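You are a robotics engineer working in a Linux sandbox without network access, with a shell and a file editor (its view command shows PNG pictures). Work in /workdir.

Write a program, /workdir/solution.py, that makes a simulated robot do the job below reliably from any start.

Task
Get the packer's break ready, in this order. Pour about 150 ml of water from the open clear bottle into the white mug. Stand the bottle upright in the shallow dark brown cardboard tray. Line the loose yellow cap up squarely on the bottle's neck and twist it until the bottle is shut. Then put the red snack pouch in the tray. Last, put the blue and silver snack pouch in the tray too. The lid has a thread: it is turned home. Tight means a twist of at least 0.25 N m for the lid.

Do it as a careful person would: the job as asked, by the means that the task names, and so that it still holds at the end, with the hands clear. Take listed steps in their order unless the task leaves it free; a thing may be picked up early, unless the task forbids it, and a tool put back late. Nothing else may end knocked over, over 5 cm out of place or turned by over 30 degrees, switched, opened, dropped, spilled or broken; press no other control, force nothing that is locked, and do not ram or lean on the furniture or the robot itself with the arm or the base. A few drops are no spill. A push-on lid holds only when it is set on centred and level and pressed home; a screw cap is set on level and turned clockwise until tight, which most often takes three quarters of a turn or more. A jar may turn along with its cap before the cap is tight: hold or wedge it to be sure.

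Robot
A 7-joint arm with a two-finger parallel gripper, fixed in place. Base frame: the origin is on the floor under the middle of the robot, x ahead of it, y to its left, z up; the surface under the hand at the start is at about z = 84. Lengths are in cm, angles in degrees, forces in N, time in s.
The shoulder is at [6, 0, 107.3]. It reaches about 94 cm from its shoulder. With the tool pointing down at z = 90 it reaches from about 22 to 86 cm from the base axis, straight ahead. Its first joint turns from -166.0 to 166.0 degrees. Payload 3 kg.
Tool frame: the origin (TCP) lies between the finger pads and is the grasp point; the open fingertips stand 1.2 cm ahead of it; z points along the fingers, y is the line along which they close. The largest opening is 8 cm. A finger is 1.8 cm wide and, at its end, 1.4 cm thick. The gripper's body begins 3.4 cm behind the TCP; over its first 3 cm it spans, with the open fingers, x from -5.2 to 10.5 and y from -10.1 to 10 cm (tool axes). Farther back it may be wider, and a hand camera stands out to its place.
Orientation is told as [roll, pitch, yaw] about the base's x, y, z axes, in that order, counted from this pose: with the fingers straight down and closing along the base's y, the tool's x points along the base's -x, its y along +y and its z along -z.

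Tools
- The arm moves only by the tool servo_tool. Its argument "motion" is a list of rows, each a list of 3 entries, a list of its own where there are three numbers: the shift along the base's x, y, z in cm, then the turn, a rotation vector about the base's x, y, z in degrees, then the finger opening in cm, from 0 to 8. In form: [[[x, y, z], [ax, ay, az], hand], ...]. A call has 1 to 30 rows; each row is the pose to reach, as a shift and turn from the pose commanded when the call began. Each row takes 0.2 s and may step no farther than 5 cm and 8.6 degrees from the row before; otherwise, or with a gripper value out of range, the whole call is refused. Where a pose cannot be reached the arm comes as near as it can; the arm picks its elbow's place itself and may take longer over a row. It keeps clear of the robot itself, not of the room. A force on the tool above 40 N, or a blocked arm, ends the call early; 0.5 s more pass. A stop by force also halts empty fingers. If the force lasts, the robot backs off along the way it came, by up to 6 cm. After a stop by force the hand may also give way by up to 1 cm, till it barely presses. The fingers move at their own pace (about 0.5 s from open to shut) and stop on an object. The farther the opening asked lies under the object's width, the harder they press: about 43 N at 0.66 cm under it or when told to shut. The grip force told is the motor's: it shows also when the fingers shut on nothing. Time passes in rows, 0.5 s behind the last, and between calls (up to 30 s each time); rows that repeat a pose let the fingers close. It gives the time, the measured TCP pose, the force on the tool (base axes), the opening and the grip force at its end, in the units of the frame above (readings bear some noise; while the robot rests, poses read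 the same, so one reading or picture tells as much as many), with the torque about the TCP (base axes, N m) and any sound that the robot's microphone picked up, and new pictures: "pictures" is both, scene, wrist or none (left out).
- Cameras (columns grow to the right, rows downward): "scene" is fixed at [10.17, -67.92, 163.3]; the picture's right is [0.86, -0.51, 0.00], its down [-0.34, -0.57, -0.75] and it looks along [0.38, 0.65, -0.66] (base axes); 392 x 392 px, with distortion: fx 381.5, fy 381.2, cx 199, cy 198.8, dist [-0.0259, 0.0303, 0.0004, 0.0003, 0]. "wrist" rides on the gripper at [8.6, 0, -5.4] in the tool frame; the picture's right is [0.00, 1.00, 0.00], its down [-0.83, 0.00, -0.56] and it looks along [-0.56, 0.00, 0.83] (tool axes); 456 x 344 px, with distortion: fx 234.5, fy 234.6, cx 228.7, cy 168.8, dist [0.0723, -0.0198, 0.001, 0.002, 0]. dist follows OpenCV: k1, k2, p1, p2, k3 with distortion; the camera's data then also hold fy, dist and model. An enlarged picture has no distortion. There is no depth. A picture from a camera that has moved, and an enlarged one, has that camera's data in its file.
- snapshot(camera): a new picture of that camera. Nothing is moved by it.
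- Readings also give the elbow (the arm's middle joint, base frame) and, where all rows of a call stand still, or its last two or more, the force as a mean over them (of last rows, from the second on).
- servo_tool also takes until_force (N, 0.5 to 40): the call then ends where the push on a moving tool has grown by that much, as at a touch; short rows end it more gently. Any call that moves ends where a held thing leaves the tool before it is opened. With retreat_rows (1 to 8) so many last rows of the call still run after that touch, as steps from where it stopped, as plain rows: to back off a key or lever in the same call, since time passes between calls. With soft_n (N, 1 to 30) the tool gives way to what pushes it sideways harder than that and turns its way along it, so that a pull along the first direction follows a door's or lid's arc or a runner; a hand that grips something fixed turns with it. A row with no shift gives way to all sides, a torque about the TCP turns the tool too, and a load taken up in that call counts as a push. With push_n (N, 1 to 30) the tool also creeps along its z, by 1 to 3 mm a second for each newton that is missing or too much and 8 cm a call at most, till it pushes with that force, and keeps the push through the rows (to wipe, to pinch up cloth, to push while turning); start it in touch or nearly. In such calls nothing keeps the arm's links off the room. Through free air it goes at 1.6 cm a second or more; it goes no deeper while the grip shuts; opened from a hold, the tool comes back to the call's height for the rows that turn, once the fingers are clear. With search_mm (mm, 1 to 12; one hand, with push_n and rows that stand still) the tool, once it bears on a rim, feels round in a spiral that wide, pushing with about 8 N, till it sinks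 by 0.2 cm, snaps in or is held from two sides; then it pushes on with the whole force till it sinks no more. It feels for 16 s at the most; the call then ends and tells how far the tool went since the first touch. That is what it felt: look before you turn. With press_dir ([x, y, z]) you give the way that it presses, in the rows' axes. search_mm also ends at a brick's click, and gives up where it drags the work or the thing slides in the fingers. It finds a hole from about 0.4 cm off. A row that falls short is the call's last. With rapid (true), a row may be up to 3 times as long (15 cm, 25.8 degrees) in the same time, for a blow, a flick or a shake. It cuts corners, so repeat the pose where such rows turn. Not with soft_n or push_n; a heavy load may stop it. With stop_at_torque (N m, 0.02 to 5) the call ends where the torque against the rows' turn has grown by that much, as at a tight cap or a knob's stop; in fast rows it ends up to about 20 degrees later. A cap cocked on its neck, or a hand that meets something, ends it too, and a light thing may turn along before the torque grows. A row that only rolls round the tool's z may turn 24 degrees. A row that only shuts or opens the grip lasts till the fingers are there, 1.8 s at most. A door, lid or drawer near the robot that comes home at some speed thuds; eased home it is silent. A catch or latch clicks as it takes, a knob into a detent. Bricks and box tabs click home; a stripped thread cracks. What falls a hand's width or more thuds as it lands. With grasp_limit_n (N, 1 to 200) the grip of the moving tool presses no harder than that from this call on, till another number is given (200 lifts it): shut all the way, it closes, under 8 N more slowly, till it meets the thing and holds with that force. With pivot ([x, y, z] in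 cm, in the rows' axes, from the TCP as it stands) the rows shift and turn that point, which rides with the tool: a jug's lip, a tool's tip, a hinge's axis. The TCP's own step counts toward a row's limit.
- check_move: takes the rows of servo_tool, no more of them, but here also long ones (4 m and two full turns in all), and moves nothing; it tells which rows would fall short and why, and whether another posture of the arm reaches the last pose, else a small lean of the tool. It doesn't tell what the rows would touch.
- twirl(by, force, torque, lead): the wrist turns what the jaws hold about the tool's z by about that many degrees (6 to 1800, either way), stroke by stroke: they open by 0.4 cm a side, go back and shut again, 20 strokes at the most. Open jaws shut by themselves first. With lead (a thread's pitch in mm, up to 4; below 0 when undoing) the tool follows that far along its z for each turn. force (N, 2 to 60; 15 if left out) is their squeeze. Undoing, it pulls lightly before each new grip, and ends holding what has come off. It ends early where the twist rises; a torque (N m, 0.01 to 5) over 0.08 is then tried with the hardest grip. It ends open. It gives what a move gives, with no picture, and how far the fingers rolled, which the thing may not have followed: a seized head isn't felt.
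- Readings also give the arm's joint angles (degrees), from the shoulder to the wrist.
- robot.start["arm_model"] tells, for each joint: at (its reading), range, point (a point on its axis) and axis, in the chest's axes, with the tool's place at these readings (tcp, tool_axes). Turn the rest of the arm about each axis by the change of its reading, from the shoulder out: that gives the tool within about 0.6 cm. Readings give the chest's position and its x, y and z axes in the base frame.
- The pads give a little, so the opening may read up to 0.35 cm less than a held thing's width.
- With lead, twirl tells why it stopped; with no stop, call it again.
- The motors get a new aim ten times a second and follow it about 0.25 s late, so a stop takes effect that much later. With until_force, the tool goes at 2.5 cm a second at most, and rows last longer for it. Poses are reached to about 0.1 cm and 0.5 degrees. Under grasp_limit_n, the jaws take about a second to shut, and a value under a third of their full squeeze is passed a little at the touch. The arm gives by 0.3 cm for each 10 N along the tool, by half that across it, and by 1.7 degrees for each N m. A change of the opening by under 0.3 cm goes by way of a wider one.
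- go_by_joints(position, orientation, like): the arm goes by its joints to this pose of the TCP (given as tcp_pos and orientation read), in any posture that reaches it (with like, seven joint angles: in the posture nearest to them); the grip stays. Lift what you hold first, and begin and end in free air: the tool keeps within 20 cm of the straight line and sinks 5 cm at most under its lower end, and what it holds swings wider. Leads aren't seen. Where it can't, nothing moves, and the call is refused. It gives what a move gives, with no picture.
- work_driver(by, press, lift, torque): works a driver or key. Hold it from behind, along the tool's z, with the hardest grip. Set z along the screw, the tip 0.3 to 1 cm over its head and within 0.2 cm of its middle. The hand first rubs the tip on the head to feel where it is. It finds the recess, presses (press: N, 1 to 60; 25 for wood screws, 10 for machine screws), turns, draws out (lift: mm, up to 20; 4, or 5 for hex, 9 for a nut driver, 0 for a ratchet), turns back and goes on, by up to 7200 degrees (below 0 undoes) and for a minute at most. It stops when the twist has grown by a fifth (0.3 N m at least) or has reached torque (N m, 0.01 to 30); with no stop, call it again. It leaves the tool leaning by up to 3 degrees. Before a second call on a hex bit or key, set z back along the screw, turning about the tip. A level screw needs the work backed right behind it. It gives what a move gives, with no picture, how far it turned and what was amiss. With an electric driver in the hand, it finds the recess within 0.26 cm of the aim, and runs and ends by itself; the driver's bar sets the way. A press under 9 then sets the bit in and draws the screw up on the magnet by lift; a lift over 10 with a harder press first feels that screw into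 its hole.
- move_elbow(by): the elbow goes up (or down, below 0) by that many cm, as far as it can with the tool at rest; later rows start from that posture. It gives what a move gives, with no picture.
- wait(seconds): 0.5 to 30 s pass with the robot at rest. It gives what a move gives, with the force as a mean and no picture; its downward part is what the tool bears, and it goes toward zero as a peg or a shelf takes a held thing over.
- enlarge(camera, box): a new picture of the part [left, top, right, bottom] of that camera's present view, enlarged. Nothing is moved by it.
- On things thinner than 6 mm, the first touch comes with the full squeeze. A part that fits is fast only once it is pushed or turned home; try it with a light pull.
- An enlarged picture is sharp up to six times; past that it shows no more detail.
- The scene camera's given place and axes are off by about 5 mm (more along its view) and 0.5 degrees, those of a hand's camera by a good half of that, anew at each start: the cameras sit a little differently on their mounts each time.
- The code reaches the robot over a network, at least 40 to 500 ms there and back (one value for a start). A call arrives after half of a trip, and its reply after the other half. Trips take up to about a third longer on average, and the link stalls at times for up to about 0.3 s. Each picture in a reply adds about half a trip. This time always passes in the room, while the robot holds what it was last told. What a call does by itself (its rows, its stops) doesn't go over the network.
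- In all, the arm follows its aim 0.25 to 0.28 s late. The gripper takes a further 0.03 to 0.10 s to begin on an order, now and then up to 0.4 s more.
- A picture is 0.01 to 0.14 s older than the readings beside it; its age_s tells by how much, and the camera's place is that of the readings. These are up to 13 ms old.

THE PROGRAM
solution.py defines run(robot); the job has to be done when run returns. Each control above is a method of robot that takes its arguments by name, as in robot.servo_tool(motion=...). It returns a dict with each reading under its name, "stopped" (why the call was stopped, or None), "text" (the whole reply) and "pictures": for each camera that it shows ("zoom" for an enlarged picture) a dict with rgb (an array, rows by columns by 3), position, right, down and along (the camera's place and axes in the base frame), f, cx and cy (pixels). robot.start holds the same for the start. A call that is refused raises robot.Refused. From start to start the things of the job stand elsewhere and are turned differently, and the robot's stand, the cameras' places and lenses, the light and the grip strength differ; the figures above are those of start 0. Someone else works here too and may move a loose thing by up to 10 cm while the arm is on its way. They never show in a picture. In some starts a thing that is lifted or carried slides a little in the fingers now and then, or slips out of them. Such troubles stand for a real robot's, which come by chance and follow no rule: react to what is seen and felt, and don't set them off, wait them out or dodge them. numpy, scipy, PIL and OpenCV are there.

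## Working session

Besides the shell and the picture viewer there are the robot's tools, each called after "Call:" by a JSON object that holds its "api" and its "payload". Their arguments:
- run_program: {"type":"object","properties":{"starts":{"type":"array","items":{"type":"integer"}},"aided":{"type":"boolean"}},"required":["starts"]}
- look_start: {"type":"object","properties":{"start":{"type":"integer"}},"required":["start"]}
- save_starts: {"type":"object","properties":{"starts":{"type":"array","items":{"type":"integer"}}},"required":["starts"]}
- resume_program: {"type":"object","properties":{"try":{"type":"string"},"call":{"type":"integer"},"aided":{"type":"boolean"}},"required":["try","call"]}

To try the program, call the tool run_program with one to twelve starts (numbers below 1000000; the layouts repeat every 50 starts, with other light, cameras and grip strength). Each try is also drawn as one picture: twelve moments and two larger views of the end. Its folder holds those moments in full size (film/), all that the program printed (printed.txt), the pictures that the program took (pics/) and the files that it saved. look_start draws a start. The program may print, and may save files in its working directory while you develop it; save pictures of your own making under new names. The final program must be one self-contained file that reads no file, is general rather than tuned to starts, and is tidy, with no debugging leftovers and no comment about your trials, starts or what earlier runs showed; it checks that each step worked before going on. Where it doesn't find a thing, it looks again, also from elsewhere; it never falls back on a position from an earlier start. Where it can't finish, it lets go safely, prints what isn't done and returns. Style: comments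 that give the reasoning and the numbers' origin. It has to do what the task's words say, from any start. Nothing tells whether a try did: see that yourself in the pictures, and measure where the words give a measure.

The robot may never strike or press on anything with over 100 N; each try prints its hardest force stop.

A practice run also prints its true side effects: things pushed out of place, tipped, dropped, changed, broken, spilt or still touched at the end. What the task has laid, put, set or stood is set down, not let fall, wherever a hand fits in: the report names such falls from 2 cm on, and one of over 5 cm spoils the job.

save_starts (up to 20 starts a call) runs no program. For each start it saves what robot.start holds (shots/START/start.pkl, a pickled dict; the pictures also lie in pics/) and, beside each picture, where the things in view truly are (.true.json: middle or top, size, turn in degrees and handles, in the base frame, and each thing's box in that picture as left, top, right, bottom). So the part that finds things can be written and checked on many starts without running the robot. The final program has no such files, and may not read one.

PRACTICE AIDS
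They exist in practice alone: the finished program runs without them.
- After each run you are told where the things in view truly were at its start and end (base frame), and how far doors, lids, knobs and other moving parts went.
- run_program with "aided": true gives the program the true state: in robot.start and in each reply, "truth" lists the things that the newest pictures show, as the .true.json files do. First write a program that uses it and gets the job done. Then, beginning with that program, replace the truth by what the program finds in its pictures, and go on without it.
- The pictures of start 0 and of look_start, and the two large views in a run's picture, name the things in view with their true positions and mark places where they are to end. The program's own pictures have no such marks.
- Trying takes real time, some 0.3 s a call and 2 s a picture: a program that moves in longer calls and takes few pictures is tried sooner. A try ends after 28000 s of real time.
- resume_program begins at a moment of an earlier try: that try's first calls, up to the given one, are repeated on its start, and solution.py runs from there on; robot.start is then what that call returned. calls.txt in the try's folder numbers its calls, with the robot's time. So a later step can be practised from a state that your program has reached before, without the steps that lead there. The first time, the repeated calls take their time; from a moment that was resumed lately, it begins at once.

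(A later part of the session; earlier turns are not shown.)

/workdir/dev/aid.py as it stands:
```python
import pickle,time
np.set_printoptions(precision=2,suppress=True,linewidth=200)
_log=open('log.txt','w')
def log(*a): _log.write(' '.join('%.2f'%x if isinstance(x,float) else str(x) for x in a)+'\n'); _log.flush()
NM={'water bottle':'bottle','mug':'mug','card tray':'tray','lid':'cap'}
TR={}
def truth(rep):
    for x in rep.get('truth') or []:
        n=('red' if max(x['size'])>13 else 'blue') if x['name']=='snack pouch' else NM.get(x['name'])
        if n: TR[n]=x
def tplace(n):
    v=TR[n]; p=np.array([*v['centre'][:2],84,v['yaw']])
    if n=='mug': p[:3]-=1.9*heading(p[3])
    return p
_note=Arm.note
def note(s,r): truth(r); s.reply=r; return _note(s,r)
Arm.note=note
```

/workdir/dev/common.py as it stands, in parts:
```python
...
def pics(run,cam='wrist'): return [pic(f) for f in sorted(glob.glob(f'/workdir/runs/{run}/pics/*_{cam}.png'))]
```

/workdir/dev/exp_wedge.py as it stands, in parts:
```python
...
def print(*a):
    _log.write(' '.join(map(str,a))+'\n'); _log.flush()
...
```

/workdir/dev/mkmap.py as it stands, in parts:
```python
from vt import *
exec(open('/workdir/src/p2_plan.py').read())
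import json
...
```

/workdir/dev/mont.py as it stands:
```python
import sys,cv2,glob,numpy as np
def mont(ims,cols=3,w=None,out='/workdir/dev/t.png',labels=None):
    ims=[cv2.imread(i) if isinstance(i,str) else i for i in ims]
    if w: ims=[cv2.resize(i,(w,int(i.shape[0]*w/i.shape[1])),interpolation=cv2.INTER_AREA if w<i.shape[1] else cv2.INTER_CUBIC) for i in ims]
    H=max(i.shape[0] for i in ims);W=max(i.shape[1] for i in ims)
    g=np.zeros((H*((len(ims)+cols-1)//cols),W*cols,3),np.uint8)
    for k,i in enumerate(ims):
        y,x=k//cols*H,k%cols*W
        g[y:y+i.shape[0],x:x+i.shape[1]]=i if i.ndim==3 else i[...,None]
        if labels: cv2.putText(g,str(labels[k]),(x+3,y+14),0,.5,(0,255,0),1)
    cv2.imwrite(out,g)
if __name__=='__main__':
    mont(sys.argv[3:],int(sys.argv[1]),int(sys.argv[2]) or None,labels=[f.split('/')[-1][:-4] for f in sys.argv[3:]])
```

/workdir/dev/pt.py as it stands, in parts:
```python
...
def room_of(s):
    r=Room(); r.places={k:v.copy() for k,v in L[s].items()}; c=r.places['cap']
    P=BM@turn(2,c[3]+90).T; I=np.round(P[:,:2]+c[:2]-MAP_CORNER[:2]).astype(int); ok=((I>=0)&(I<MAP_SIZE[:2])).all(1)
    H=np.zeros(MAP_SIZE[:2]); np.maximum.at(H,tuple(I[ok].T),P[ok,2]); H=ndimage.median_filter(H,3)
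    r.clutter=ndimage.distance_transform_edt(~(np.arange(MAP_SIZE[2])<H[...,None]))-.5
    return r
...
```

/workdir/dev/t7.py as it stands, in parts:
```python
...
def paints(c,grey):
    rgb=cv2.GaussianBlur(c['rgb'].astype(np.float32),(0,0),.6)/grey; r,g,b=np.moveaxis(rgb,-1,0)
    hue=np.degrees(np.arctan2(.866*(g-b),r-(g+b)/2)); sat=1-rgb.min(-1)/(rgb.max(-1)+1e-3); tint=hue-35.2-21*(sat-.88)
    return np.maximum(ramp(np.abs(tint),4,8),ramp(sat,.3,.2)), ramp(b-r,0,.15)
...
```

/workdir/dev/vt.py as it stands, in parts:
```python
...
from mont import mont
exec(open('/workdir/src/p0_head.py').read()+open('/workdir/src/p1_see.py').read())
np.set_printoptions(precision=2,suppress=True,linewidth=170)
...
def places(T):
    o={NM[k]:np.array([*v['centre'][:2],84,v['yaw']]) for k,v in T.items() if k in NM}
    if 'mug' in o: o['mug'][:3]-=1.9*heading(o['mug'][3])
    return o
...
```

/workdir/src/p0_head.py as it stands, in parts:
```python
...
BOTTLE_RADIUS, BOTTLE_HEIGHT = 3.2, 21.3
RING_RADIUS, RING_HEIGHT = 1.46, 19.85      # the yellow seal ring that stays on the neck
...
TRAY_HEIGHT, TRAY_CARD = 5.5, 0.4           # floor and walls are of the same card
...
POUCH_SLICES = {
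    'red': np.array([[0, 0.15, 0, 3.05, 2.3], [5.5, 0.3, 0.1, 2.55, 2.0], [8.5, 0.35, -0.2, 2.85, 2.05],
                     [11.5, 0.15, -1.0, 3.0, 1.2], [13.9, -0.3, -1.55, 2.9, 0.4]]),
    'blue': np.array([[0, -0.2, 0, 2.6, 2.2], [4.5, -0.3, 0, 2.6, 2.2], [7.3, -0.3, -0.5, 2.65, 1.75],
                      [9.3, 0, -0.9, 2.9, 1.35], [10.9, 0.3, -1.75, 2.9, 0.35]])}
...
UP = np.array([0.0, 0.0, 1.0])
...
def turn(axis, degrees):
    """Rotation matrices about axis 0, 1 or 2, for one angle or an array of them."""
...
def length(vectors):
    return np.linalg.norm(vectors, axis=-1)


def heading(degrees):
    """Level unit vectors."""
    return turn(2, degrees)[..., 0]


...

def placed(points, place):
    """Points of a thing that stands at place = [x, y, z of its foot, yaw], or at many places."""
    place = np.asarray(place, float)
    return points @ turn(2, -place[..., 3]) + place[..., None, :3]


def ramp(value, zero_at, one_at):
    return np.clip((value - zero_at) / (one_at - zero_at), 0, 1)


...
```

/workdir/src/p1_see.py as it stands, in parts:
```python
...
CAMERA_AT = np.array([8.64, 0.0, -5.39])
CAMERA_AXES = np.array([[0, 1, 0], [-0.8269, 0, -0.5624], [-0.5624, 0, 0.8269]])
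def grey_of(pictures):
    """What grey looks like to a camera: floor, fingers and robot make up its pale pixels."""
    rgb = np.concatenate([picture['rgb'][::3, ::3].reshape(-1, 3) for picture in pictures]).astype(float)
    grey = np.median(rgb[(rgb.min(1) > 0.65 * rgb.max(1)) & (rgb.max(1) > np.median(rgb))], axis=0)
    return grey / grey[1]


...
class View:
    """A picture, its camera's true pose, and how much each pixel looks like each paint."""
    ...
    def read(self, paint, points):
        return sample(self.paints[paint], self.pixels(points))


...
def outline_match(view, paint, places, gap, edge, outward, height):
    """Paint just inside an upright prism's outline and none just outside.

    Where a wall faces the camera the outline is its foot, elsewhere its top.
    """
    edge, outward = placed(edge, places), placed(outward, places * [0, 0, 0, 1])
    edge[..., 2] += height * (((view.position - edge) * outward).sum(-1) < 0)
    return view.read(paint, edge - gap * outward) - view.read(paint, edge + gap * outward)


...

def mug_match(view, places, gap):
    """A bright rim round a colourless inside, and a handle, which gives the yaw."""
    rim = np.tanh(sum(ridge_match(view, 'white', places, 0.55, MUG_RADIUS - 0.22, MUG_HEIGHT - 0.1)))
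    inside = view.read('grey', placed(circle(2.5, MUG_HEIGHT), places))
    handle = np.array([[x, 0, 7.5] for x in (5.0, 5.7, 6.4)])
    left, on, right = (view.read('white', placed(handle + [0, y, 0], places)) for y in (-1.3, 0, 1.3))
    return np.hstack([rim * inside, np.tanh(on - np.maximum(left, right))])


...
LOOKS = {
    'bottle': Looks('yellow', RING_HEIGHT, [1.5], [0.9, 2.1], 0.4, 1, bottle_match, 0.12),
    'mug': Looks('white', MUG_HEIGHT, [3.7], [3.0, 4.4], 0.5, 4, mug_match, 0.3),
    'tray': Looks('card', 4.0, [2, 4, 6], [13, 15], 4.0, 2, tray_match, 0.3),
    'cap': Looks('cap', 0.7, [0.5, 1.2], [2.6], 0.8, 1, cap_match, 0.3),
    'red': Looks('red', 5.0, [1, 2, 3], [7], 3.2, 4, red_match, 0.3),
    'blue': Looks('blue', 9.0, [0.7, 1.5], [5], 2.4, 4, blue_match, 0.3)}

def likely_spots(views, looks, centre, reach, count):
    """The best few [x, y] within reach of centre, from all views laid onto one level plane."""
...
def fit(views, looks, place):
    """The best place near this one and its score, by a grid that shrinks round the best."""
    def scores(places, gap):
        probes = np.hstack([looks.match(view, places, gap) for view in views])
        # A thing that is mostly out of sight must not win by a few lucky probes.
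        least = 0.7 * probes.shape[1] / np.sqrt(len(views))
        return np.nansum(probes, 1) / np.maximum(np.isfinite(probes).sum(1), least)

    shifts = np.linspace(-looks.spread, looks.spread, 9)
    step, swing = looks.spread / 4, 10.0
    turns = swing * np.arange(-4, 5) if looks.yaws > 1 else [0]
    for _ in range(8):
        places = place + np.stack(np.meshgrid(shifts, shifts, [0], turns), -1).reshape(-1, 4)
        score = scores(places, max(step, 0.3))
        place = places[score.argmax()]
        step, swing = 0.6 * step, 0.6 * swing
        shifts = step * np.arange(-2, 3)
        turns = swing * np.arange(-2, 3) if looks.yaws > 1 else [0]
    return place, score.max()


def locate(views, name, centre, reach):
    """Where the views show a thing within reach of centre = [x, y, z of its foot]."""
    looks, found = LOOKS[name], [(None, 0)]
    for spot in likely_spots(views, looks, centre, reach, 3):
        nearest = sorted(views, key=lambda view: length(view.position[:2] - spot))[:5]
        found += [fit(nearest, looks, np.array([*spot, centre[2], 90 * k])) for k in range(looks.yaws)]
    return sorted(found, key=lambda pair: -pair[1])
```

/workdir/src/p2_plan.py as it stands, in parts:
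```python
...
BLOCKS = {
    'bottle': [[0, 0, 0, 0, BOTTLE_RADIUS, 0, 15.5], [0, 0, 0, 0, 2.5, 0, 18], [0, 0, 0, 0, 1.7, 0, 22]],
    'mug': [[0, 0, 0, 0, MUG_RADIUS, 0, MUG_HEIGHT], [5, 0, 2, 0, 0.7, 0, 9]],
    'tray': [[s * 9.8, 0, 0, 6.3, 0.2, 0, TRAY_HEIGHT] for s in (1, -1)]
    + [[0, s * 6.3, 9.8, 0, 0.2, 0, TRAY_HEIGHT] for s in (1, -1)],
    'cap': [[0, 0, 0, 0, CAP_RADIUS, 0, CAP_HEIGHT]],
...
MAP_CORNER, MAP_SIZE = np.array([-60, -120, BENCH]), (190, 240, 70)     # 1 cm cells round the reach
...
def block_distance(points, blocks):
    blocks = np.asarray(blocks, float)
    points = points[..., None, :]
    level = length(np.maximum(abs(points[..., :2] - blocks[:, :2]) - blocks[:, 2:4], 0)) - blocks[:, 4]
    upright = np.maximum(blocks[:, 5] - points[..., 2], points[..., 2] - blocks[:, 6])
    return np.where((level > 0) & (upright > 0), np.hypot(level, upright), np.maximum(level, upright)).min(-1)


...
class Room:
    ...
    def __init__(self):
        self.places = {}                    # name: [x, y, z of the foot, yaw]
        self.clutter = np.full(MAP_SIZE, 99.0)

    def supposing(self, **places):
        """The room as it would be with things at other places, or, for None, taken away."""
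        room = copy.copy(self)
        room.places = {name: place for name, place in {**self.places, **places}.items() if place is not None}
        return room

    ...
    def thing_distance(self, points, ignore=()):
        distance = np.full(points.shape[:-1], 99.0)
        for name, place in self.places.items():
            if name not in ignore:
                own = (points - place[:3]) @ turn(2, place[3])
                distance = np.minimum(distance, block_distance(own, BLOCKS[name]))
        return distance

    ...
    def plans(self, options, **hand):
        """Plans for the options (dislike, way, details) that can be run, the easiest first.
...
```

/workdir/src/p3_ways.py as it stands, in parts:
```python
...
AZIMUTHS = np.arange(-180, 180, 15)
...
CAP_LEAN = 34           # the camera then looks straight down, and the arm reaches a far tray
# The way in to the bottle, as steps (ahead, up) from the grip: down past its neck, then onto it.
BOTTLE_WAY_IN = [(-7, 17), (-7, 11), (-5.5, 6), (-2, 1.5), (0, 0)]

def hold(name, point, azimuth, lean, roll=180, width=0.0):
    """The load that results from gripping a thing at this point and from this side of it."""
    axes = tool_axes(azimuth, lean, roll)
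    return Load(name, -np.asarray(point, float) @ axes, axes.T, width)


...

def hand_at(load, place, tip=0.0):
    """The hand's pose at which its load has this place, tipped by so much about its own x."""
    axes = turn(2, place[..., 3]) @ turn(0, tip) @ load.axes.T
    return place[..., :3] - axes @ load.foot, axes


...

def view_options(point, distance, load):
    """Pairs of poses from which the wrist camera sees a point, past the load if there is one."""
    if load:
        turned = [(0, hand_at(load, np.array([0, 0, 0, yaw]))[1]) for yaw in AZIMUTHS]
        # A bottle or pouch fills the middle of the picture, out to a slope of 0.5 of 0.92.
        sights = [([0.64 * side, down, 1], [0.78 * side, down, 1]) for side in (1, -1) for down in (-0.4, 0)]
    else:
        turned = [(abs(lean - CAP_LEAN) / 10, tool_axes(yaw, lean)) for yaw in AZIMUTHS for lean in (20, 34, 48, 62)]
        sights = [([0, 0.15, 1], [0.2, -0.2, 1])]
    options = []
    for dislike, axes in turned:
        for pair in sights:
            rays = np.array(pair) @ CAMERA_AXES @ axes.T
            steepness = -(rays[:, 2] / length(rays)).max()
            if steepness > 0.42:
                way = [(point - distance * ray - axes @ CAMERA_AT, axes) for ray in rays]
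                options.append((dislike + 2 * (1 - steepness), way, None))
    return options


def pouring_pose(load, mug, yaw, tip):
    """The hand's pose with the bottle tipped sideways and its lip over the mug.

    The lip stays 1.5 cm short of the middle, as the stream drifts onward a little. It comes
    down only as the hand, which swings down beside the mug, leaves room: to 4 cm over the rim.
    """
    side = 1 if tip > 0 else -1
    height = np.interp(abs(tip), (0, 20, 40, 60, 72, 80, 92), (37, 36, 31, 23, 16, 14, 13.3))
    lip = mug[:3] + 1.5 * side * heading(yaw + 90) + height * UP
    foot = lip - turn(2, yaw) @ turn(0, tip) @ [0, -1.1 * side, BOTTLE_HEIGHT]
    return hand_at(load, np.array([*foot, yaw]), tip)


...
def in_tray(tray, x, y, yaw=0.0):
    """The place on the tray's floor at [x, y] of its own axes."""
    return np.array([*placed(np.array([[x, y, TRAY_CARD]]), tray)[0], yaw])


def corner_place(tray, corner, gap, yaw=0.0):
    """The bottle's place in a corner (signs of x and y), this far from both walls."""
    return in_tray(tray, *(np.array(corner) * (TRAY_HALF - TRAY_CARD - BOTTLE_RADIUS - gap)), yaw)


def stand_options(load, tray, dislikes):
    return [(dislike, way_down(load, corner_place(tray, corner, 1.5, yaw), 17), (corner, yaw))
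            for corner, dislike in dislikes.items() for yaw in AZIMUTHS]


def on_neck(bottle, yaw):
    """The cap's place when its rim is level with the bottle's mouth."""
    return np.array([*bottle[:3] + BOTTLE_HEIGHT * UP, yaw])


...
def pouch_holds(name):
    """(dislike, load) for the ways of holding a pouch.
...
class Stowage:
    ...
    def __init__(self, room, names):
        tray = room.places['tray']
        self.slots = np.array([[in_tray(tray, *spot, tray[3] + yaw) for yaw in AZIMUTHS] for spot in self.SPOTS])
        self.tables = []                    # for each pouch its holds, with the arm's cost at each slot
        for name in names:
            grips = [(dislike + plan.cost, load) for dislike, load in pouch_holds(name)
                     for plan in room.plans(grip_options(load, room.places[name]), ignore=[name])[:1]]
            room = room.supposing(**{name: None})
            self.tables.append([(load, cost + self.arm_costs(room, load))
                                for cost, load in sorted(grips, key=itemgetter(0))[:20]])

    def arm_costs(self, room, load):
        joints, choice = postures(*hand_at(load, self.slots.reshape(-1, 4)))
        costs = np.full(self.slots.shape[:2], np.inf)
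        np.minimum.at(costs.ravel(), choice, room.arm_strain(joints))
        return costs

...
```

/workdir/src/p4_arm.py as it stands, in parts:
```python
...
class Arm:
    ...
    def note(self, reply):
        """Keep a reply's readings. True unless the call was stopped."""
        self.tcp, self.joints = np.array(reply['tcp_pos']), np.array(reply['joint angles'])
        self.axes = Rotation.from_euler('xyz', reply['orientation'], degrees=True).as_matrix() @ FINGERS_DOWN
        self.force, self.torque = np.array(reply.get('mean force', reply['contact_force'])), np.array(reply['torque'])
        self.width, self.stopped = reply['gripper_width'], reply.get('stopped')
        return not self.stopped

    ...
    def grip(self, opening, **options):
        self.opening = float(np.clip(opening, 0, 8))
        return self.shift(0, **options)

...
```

```bash
cd /workdir && cat > dev/top.py <<'EOF'
from pt import *
from mont import mont
def top(r,k=3.4,q=None):
    xs=np.arange(110,-15,-1/k); ys=np.arange(-55,70,1/k)[::-1]+(20 if r.places['tray'][1]>20 else -10)
    G=np.stack(np.meshgrid(xs,ys,indexing='ij'),-1); H=(r.clutter<0).sum(2)
    h=ndimage.map_coordinates(H,np.moveaxis(G-MAP_CORNER[:2],-1,0),order=0); o=cv2.applyColorMap((h*5).astype(np.uint8),cv2.COLORMAP_TURBO); o[h==0]=30
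    for n,c in dict(bottle=(255,255,0),mug=(255,255,255),tray=(60,100,160),cap=(0,255,255),red=(0,0,255),blue=(255,100,0)).items():
        if n in r.places:
            P=r.places[n]; o[block_distance((np.dstack([G,np.full(G.shape[:2],85)])-P[:3])@turn(2,P[3]),BLOCKS[n])<.1]=c
            if n in('red','blue'): o[block_distance((np.dstack([G,np.full(G.shape[:2],94.5)])-P[:3])@turn(2,P[3]),BLOCKS[n])<-.4]=255
    o[abs(length(G-[6,0])-80)<.15]=90; o[length(G-[6,0])<9]=150
    return o
if __name__=='__main__': S=list(map(int,sys.argv[1:])); mont([top(room_of(s)) for s in S],3,labels=S)
EOF
cd dev && python3 top.py 1 7 8 13 15 21
```

```text
(no output)
```

View /workdir/dev/t.png

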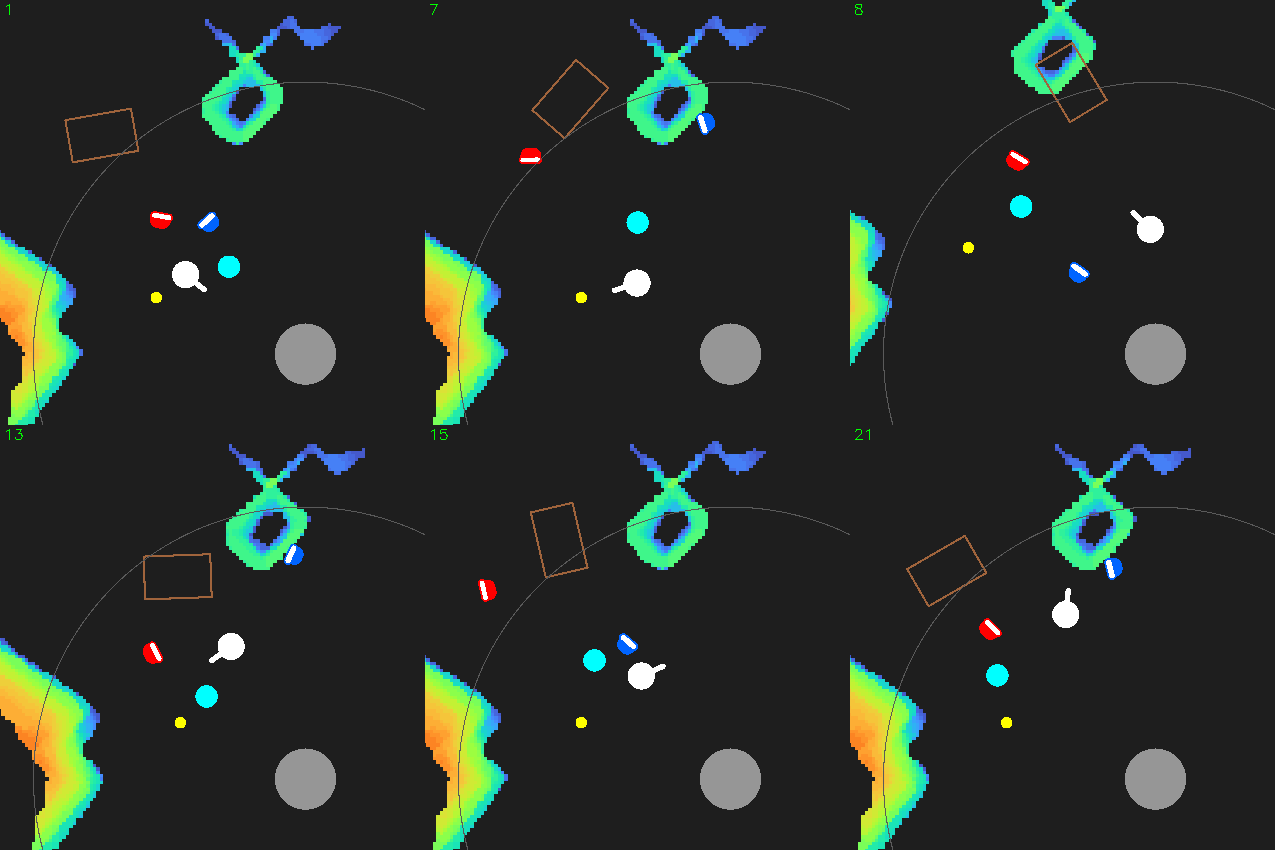

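```bash
cd /workdir
ls runs/006_start10/pics/*wrist.png runs/007_start60/pics/*.png runs/010_start60/pics/*.png | xargs -n1 basename | tr '\n' ' '; python3 dev/mont.py 3 420 runs/006_start10/pics/00[468]_wrist.png $(ls runs/010_start60/pics/*wrist.png | tail -n 2) $(ls runs/007_start60/pics/*wrist.png | tail -n 4 | head -n 1)
```

```text
000_wrist.png 002_wrist.png 006_wrist.png 007_wrist.png 008_wrist.png 000_scene.png 000_wrist.png 017_wrist.png 018_wrist.png 019_zoom.png 025_wrist.png 027_zoom.png 028_wrist.png 029_zoom.png 032_wrist.png 033_zoom.png 034_zoom.png 037_zoom.png 000_scene.png 000_wrist.png 021_wrist.png 029_wrist.png 033_wrist.png 
```

View /workdir/dev/t.png

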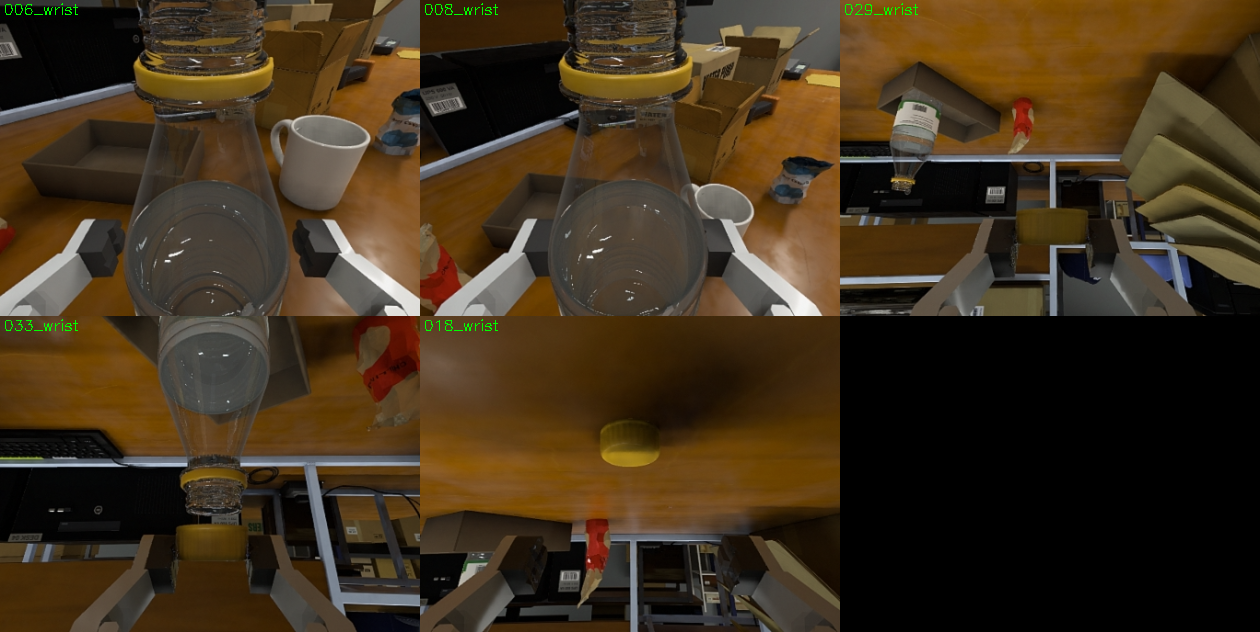

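```bash
cd /workdir && for s in 60 110; do echo "## $s"; grep -E '^(corner|touch|turn| side|back|open)' runs/010_start$s/log.txt | sed -E 's/stopped in row ([0-9]+).*/STOP\1/; s/, /,/g' | cut -c1-200; done
```

```text
## 60
corner 22.2 [58.15,44.44,97.37] [-127.1,89.8,52.9] F [-0.4,0.1,-3.6] T [-0.01,0.04,-0.06] g 5.99 15.3 B [58.3,44.4,95.3] 165.0 0 L [22.6,43.8,84.6] -45.0 0  
touch 54.9 [58.49,44.42,107.28] [0.0,-35.1,45.0] F [-0.4,0.1,0.9] T [0.03,-0.01,-0.01] g 3.11 17.4 B [58.3,44.5,95.0] 165.0 0 L [58.6,44.5,106.3] -45.0 0 STOP10
turn rel 353 67.1 [58.4,44.32,106.93] [0.0,-35.3,0.0] F [1.8,-0.3,4.0] T [0.0,0.02,-0.06] g 0.0 15.1 B [58.1,44.4,94.9] 156.0 0 L [60.4,56.6,85.0] 163.0 180  
turn rel 273 80.6 [58.37,44.42,106.75] [0.1,-35.2,0.0] F [0.4,-0.6,5.0] T [-0.02,-0.08,0.02] g 2.41 16.2 B [58.2,44.4,95.0] 76.0 0 L [60.4,56.6,85.0] 163.0 180  
turn rel 184 95.7 [58.3,44.39,106.71] [0.2,-35.0,-0.2] F [0.1,0.2,9.2] T [0.02,-0.06,-0.04] g 2.44 16.8 B [58.0,44.4,95.0] -14.0 0 L [60.4,56.6,85.0] 162.0 180  
turn rel 95 109.0 [58.29,44.35,106.69] [0.4,-35.2,-0.2] F [-0.8,-0.8,9.6] T [-0.2,-0.01,0.01] g 2.43 16.4 B [58.1,44.3,95.0] -103.0 0 L [60.5,56.6,85.0] 162.0 180  
turn rel 5 122.6 [58.3,44.32,106.53] [0.2,-35.2,0.0] F [-0.3,0.5,7.1] T [0.08,-0.01,0.01] g 2.42 15.8 B [58.1,44.3,95.0] 167.0 0 L [60.5,56.6,85.0] 162.0 180  
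turn rel 274 136.0 [58.28,44.37,106.37] [0.5,-35.2,-0.2] F [-0.7,0.3,7.0] T [0.14,0.0,0.05] g 2.43 16.8 B [58.0,44.4,95.0] 76.0 0 L [60.5,56.6,85.0] 162.0 180  
turn rel 184 149.5 [58.28,44.28,106.18] [0.2,-35.2,0.0] F [0.4,-1.6,7.0] T [-0.07,0.09,0.04] g 2.43 16.0 B [58.1,44.3,95.0] -14.0 0 L [60.5,56.6,85.0] 162.0 180  
turn rel 94 163.0 [58.34,44.27,106.11] [0.1,-35.1,0.2] F [-0.1,0.9,8.2] T [0.06,0.0,0.03] g 2.45 15.9 B [58.2,44.3,95.0] -104.0 0 L [60.5,56.6,85.0] 162.0 180  
 side 0 173.0 [58.55,44.58,105.9] [0.0,-35.1,89.9] F [-2.32,-0.1,12.95] T [0.04,0.24,0.01] g 2.53 18.0 B [58.4,44.3,95.0] -105.0 1 L [60.6,56.6,85.0] 162.0 180  
turn rel 79 175.4 [58.62,44.54,105.86] [-0.3,-35.1,75.4] F [0.2,0.0,13.5] T [0.03,0.11,0.04] g 2.51 17.6 B [58.6,44.3,95.0] -119.0 0 L [60.6,56.6,85.0] 162.0 180  
 side 0.2 176.6 [58.43,44.42,105.85] [-0.6,-35.2,75.5] F [1.1,-0.3,11.9] T [0.06,0.06,-0.02] g 2.49 17.0 B [58.5,44.3,95.0] -119.0 1 L [60.6,56.5,85.0] 162.0 180  
turn rel 64 179.1 [58.39,44.39,105.83] [-0.4,-35.4,60.3] F [1.8,0.6,12.4] T [0.02,-0.03,0.06] g 2.44 16.1 B [58.4,44.2,95.0] -134.0 1 L [60.6,56.5,85.0] 162.0 180  
 side 0.4 180.3 [58.24,44.45,105.83] [-0.7,-35.3,60.4] F [1.4,-0.2,11.8] T [-0.08,-0.06,0.0] g 2.44 16.0 B [58.3,44.2,95.0] -134.0 1 L [60.6,56.5,85.0] 162.0 180  
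turn rel 51 182.8 [58.21,44.32,105.79] [-0.1,-35.6,45.3] F [2.0,-0.4,10.9] T [-0.13,-0.01,0.04] g 2.44 16.0 B [58.2,44.2,95.0] -148.0 1 L [60.6,56.5,85.0] 161.0 180  
 side 0.6 184.2 [58.04,44.36,105.8] [-0.4,-35.4,45.4] F [0.8,-1.7,10.3] T [-0.1,-0.08,0.0] g 2.44 16.9 B [58.1,44.2,95.0] -148.0 1 L [60.6,56.5,85.0] 161.0 180  
turn rel 37 186.7 [57.95,44.31,105.79] [-0.1,-35.6,30.1] F [2.4,-0.8,9.3] T [-0.02,-0.11,0.07] g 2.47 16.5 B [58.0,44.2,95.0] -162.0 1 L [60.6,56.5,85.0] 161.0 180  
 side 0.8 187.9 [57.73,44.28,105.77] [-0.1,-35.7,30.2] F [1.6,0.2,10.6] T [-0.04,-0.09,0.07] g 2.47 16.3 B [57.8,44.2,95.1] -162.0 2 L [60.5,56.5,85.0] 161.0 180  
turn rel 23 190.3 [57.59,44.2,105.75] [0.1,-35.5,15.1] F [1.1,-0.2,11.0] T [-0.04,0.03,0.08] g 2.47 16.8 B [57.7,44.2,95.1] -177.0 2 L [60.6,56.4,85.0] 160.0 180  
 side 1.0 191.6 [57.57,44.22,105.75] [0.1,-35.5,14.9] F [1.2,0.0,11.4] T [-0.02,0.0,0.01] g 2.47 16.3 B [57.7,44.2,95.1] -177.0 2 L [60.6,56.4,85.0] 160.0 180  
turn rel 9 194.0 [57.5,44.21,105.72] [0.4,-35.0,0.1] F [1.7,0.3,9.9] T [-0.1,-0.04,0.08] g 2.48 16.5 B [57.6,44.2,95.1] 169.0 2 L [60.7,56.4,85.0] 160.0 180  
back rel 8 196.1 [58.33,44.32,105.74] [-0.1,-34.6,0.2] F [-0.3,-0.1,1.8] T [-0.11,0.04,0.02] g 2.48 15.9 B [58.0,44.2,95.1] 168.0 1 L [60.7,56.4,85.0] 160.0 180  
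open rel 8 197.3 [58.31,44.3,105.73] [0.0,-34.7,0.2] F [-0.1,0.25,0.29] T [0.01,0.02,0.01] g 4.96 0.1 B [57.9,44.2,95.0] 168.0 0 L [60.7,56.4,85.0] 160.0 180  
## 110
corner 19.4 [58.13,44.61,97.18] [149.0,89.9,-31.2] F [0.5,-0.1,-4.1] T [-0.02,0.0,0.0] g 6.09 22.3 B [58.2,44.6,95.3] 172.0 0 L [22.6,43.8,84.6] -45.0 0  
touch 49.8 [58.12,44.72,107.3] [-0.1,-35.0,45.1] F [-0.9,-0.2,0.7] T [-0.01,0.0,-0.03] g 3.11 18.8 B [58.2,44.7,95.0] 172.0 0 L [58.1,44.7,106.3] -45.0 0 STOP11
turn rel 302 60.1 [58.1,44.8,107.16] [0.4,-35.2,0.1] F [-0.6,-1.4,7.1] T [-0.19,0.02,0.02] g 3.07 19.2 B [58.1,44.8,95.0] 167.0 0 L [58.1,44.8,105.6] -135.0 0  
turn rel 29 71.7 [58.07,44.86,107.09] [0.4,-35.2,0.0] F [-0.2,0.3,8.4] T [-0.05,0.06,-0.01] g 3.04 19.2 B [58.2,44.9,95.0] 164.0 0 L [58.2,44.9,105.5] 135.0 0  
turn rel 102 83.0 [58.18,44.74,107.05] [0.4,-35.3,-0.2] F [1.0,-0.2,8.2] T [-0.1,0.01,0.06] g 3.05 18.6 B [58.5,44.8,95.0] 146.0 0 L [58.5,44.8,105.4] 44.0 0  
turn rel 102 94.6 [58.15,44.83,107.03] [0.6,-35.2,-0.2] F [1.2,0.4,8.3] T [0.12,-0.11,0.03] g 3.05 19.7 B [58.2,44.8,95.0] 57.0 0 L [58.2,44.8,105.4] -45.0 0  
turn rel 104 105.9 [58.17,44.8,107.03] [0.3,-35.4,0.2] F [1.0,0.4,10.4] T [-0.11,0.01,0.03] g 3.08 19.0 B [58.3,44.8,95.0] -32.0 0 L [58.2,44.8,105.4] -136.0 0  
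turn rel 104 117.3 [58.21,44.89,107.0] [0.4,-35.1,0.0] F [-1.1,-0.4,9.9] T [-0.13,-0.08,0.06] g 3.05 19.1 B [58.3,44.9,95.0] -122.0 0 L [58.3,44.9,105.4] 134.0 0  
turn rel 104 128.9 [58.16,44.88,107.01] [0.3,-35.2,0.3] F [-1.1,-0.1,11.0] T [0.04,-0.03,0.06] g 3.09 18.2 B [58.3,44.9,95.0] 148.0 0 L [58.4,44.9,105.4] 44.0 0  
turn rel 104 140.5 [58.14,44.79,107.01] [0.5,-35.3,-0.2] F [2.4,0.6,9.1] T [-0.03,0.02,0.03] g 3.08 18.6 B [58.4,44.8,95.0] 58.0 0 L [58.3,44.8,105.4] -46.0 0  
 side 0 148.4 [58.24,44.63,106.66] [0.2,-35.1,89.9] F [0.42,-0.74,11.32] T [-0.06,0.18,0.01] g 3.06 18.5 B [58.3,44.8,95.0] 58.0 0 L [58.3,44.9,105.4] -46.0 0  
turn rel 104 150.7 [58.07,44.69,106.64] [0.0,-35.4,75.2] F [0.4,0.0,10.1] T [0.15,0.28,0.07] g 3.06 19.0 B [58.1,44.9,95.0] 44.0 0 L [58.1,44.9,105.4] -60.0 0  
 side 0.2 151.8 [57.98,44.71,106.64] [-0.3,-35.4,75.2] F [0.9,0.8,10.6] T [0.05,0.02,0.01] g 3.06 18.9 B [58.1,44.9,95.0] 44.0 0 L [58.0,44.9,105.4] -60.0 0  
turn rel 104 154.0 [57.89,44.75,106.64] [0.0,-35.3,60.0] F [-0.3,-0.3,8.6] T [0.12,0.06,0.04] g 3.06 18.5 B [58.0,44.9,95.0] 29.0 0 L [58.0,44.9,105.4] -75.0 0  
 side 0.4 155.0 [57.78,44.71,106.66] [0.0,-35.4,59.8] F [1.4,0.3,9.6] T [0.07,0.05,-0.02] g 3.06 18.9 B [57.9,44.9,95.0] 29.0 0 L [57.9,44.9,105.4] -75.0 0  
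turn rel 106 157.2 [57.73,44.7,106.65] [0.3,-35.4,45.2] F [0.2,-2.0,9.8] T [0.01,-0.02,0.09] g 3.06 19.1 B [57.9,44.8,95.0] 17.0 0 L [57.9,44.8,105.4] -89.0 0  
 side 0.6 158.5 [57.69,44.69,106.65] [0.2,-35.5,45.2] F [1.4,-0.7,10.2] T [0.06,-0.1,0.04] g 3.06 19.0 B [57.9,44.8,95.0] 16.0 0 L [57.8,44.8,105.4] -89.0 0  
turn rel 106 160.7 [57.53,44.67,106.67] [-0.3,-35.6,30.3] F [1.1,-1.3,10.9] T [-0.18,-0.05,0.06] g 3.06 19.0 B [57.7,44.6,95.0] 2.0 1 L [57.7,44.7,105.4] -104.0 0  
 side 0.8 161.7 [57.4,44.64,106.68] [-0.2,-35.8,30.2] F [1.3,-1.6,11.9] T [-0.09,-0.14,-0.03] g 3.06 19.0 B [57.7,44.6,95.1] 2.0 1 L [57.6,44.7,105.4] -104.0 1  
turn rel 111 163.9 [57.44,44.65,106.67] [-0.2,-35.6,15.5] F [2.4,-2.4,11.5] T [-0.09,-0.19,0.13] g 3.06 18.2 B [57.7,44.6,95.1] -8.0 1 L [57.6,44.7,105.4] -119.0 1  
 side 1.0 164.9 [57.31,44.66,106.7] [-0.1,-35.6,15.2] F [2.8,-1.5,12.5] T [-0.13,-0.15,0.05] g 3.06 18.4 B [57.6,44.6,95.1] -8.0 1 L [57.5,44.7,105.4] -119.0 1  
turn rel 111 167.2 [57.27,44.69,106.69] [0.4,-35.3,0.0] F [0.9,-0.1,12.7] T [-0.06,-0.03,0.03] g 3.05 18.9 B [57.6,44.6,95.1] -23.0 1 L [57.5,44.7,105.4] -134.0 1  
back rel 111 169.0 [58.07,44.77,106.7] [0.3,-34.9,-0.1] F [-1.0,-0.7,2.5] T [0.15,0.15,-0.02] g 3.05 18.9 B [58.0,44.6,95.1] -23.0 2 L [58.2,44.8,105.5] -134.0 2  
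open rel 110 170.0 [58.18,44.81,106.56] [0.3,-34.9,-0.1] F [-0.29,-0.01,0.63] T [-0.02,0.01,0.0] g 4.97 0.1 B [57.8,44.4,95.0] -23.0 0 L [57.8,44.4,105.4] -133.0 0  
```

```bash
cd /workdir && python3 - <<'EOF'
import re
s=open('src/p0_head.py').read()
a=s.index("def placed("); b=s.index("def ramp")
s=s[:a]+'''def place_at(foot, yaw=0.0, tip=0.0):
    """A thing's place: its foot's x, y and z, its yaw, and how far it is tipped about its own x."""
    return np.array([*foot[:3], yaw, tip])


def axes_of(place):
    return turn(2, place[..., 3]) @ turn(0, place[..., 4])


def placed(points, place):
    """Where a thing's own points are when it has this place, or each of many places."""
    return points @ np.swapaxes(axes_of(place), -1, -2) + place[..., None, :3]


'''+s[b:]
open('src/p0_head.py','w').write(s)

s=open('src/p1_see.py').read()
s=s.replace("places * [0, 0, 0, 1]","places * [0, 0, 0, 1, 1]")
s=s.replace("np.meshgrid(shifts, shifts, [0], turns), -1).reshape(-1, 4)","np.meshgrid(shifts, shifts, 0, turns, 0), -1).reshape(-1, 5)")
s=s.replace("bottle_match, 0.12)","bottle_match, 0.33)").replace("mug_match, 0.3)","mug_match, 0.4)").replace("tray_match, 0.3)","tray_match, 0.4)").replace("cap_match, 0.3)","cap_match, 0.4)").replace("red_match, 0.3)","red_match, 0.6)").replace("blue_match, 0.3)","blue_match, 0.6)")
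s=s[:s.index("def locate(")]+'''def locate(views, name, centre, reach):
    """The place at which the views show a thing within reach of a foot point, or None."""
    looks = LOOKS[name]
    found = [(None, looks.enough)]
    for spot in likely_spots(views, looks, centre, reach, 3):
        nearest = sorted(views, key=lambda view: length(view.position[:2] - spot))[:5]
        found += [fit(nearest, looks, place_at([*spot, centre[2]], 90 * k)) for k in range(looks.yaws)]
    return max(found, key=itemgetter(1))[0]


def locate_in_hand(view, match, place, reach):
    """The place of a round thing between the fingers, or None. Its size tells its distance."""
    def scores(places, gap):
        probes = match(view, places, gap)
        return np.nansum(probes, 1) / np.maximum(np.isfinite(probes).sum(1), probes.shape[1] / 2)

    shifts, step = np.linspace(-reach, reach, 17), reach / 8
    for _ in range(7):
        places = place + np.stack(np.meshgrid(shifts, shifts, shifts, 0, 0), -1).reshape(-1, 5)
        score = scores(places, max(step, 0.1))
        place, step = places[score.argmax()], 0.6 * step
        shifts = step * np.arange(-3, 4)
    return place if score.max() > 0.35 else None
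'''
s=s.replace('''def mug_match(''','''def band_match(view, places, gap):
    """The same ring from close beside it, where it is a band 4 mm high."""
    toward = view.position - places[:, :3]
    places = places.copy()
    places[:, 3] = np.degrees(np.arctan2(toward[:, 1], toward[:, 0]))
    edge = np.repeat(RING_RADIUS * heading([-75, -45, -15, 15, 45, 75]), 2, axis=0) + RING_HEIGHT * UP
    outward = np.array([[0, -1, 0]] * 2 + [UP, -UP] * 4 + [[0, 1, 0]] * 2)
    edge += 0.2 * outward * UP
    return (view.read('cap', placed(edge - min(gap, 0.2) * outward, places))
            - view.read('cap', placed(edge + gap * outward, places)))


def mug_match(''')
open('src/p1_see.py','w').write(s)

s=open('src/p2_plan.py').read()
s=s.replace("(points - place[:3]) @ turn(2, place[3])","(points - place[:3]) @ axes_of(place)").replace("self.places = {}                    # name: [x, y, z of the foot, yaw]","self.places = {}                    # of the job's things, but for the one in the hand")
open('src/p2_plan.py','w').write(s)

s=open('src/p3_ways.py').read()
a=s.index("# The way in to the bottle"); b=s.index("def hold(")
s=s[:a]+'''# Ways in to a grip, as steps (ahead, up) from it, along which the thing stays in the camera's view.
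BOTTLE_WAY_IN = [(-7, 17), (-7, 11), (-5.5, 6), (-2, 1.5), (0, 0)]
CAP_WAY_IN = [(0, 18), (0, 12), (0, 7), (0, 2), (0, 0)]
POUCH_WAY_IN = [(-8, 18), (-6, 12), (-2.5, 7), (-0.5, 3), (0, 0)]


'''+s[b:]
a=s.index("def hand_at("); b=s.index("def view_options")
s=s[:a]+'''def hand_at(load, place):
    """The hand's pose at which its load has this place, or each of many places."""
    axes = axes_of(place) @ load.axes.T
    return place[..., :3] - axes @ load.foot, axes


def way_to(load, place, steps):
    tcp, axes = hand_at(load, place)
    ahead = axes[:, 2] * [1, 1, 0]          # shrinks to nothing as the fingers point down
    return [(tcp + forward * ahead + up * UP, axes) for forward, up in steps]


def way_down(load, place):
    return way_to(load, place, [(0, up) for up in (18, 12, 7.5, 4, 0)])


def way_in(load, place, yaw):
    """The way to a grip. A round thing may be taken from any side, which `yaw` picks."""
    if load.name in POUCH_SLICES:
        return way_to(load, place, POUCH_WAY_IN)
    return way_to(load, place_at(place, yaw), BOTTLE_WAY_IN if load.name == 'bottle' else CAP_WAY_IN)


def grip_options(holds, place):
    return [(dislike, way_in(load, place, yaw), (load, yaw))
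            for dislike, load in holds for yaw in ([0] if load.name in POUCH_SLICES else AZIMUTHS)]


'''+s[b:]
s=s.replace("hand_at(load, np.array([0, 0, 0, yaw]))[1]","hand_at(load, place_at(point, yaw))[1]")
s=s.replace("hand_at(load, np.array([*foot, yaw]), tip)","hand_at(load, place_at(foot, yaw, tip))")
s=s.replace("np.array([*placed(np.array([[x, y, TRAY_CARD]]), tray)[0], yaw])","place_at(placed(np.array([[x, y, TRAY_CARD]]), tray)[0], yaw)")
s=s.replace("way_down(load, corner_place(tray, corner, 1.5, yaw), 17)","way_down(load, corner_place(tray, corner, 1.5, yaw))")
s=s.replace("np.array([*bottle[:3] + BOTTLE_HEIGHT * UP, yaw])","place_at(bottle[:3] + BOTTLE_HEIGHT * UP, yaw)")
s=s.replace('''            grips = [(dislike + plan.cost, load) for dislike, load in pouch_holds(name)
                     for plan in room.plans(grip_options(load, room.places[name]), ignore=[name])[:1]]
            room = room.supposing(**{name: None})
            self.tables.append([(load, cost + self.arm_costs(room, load))
                                for cost, load in sorted(grips, key=itemgetter(0))[:20]])
''','''            grips = {}
            for plan in room.plans(grip_options(pouch_holds(name), room.places[name]), ignore=[name]):
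                grips.setdefault(id(plan.way), (plan.cost, plan.details[0]))
            room = room.supposing(**{name: None})
            self.tables.append([(load, cost + self.arm_costs(room, load))
                                for cost, load in list(grips.values())[:20]])
''')
open('src/p3_ways.py','w').write(s)

s=open('src/p4_arm.py').read()
s=s.replace("self.width, self.stopped = reply['gripper_width'], reply.get('stopped')","self.width, self.squeeze, self.stopped = reply['gripper_width'], reply['grasp_force'], reply['stopped']")
s=s.replace("self.force, self.torque = np.array(reply.get('mean force', reply['contact_force'])), np.array(reply['torque'])","self.force = np.array(reply.get('mean force', reply['contact_force']))")
open('src/p4_arm.py','w').write(s)
for f in ('dev/vt.py','dev/aid.py'):
    s=open(f).read(); s=s.replace("84,v['yaw']])","84,v['yaw'],0])"); open(f,'w').write(s)
s=open('dev/pt.py').read(); s=s.replace("{k:v.copy() for","{k:np.r_[v,0] for"); open('dev/pt.py','w').write(s)
EOF
cat > /tmp/t.py <<'EOF'
import sys; sys.path.insert(0,'/workdir/dev')
from vt import *
P=pics('006_start10'); g=grey_of(P); ims=[]
for p in P[2:]:
    v=View(p,g); A=np.array([p['right'],p['down'],p['along']]); R=A.T@CAMERA_AXES; t=p['position']-R@CAMERA_AT
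    for d in (0,1.2,-1.3):
        t0=time.time(); q=locate_in_hand(v,band_match,place_at(t-12.5*UP+d),2.0); print((q[:3]-t)@R if q is not None else None, q is not None and band_match(v,q[None],.1),time.time()-t0)
    ims.append(np.uint8(255*v.paints['cap']))
mont(ims,3,300)
EOF
python3 /tmp/t.py
```

```text
[-12.26  -0.08  -0.44] [[1. 1. 1. 1. 1. 1. 1. 1. 1. 1. 1. 1.]] 0.02661442756652832
[-12.2   -0.05  -0.53] [[1. 1. 1. 1. 1. 1. 1. 1. 1. 1. 1. 1.]] 0.024768829345703125
[-12.2   -0.05  -0.53] [[1. 1. 1. 1. 1. 1. 1. 1. 1. 1. 1. 1.]] 0.03660941123962402
[-12.32  -0.05  -0.17] [[1.   1.   1.   1.   1.   1.   0.98 1.   1.   0.91 1.   1.  ]] 0.025838136672973633
[-12.25  -0.01  -0.33] [[1.   1.   0.96 0.96 1.   1.   1.   1.   1.   1.   1.   1.  ]] 0.02412247657775879
[-12.25  -0.01  -0.33] [[1.   1.   0.96 0.96 1.   1.   1.   1.   1.   1.   1.   1.  ]] 0.027176380157470703
[-12.35  -0.05  -0.  ] [[1. 1. 1. 1. 1. 1. 1. 1. 1. 1. 1. 1.]] 0.026930809020996094
[-12.35  -0.04   0.01] [[1. 1. 1. 1. 1. 1. 1. 1. 1. 1. 1. 1.]] 0.02968907356262207
[-12.35  -0.04   0.01] [[1. 1. 1. 1. 1. 1. 1. 1. 1. 1. 1. 1.]] 0.05308246612548828
```

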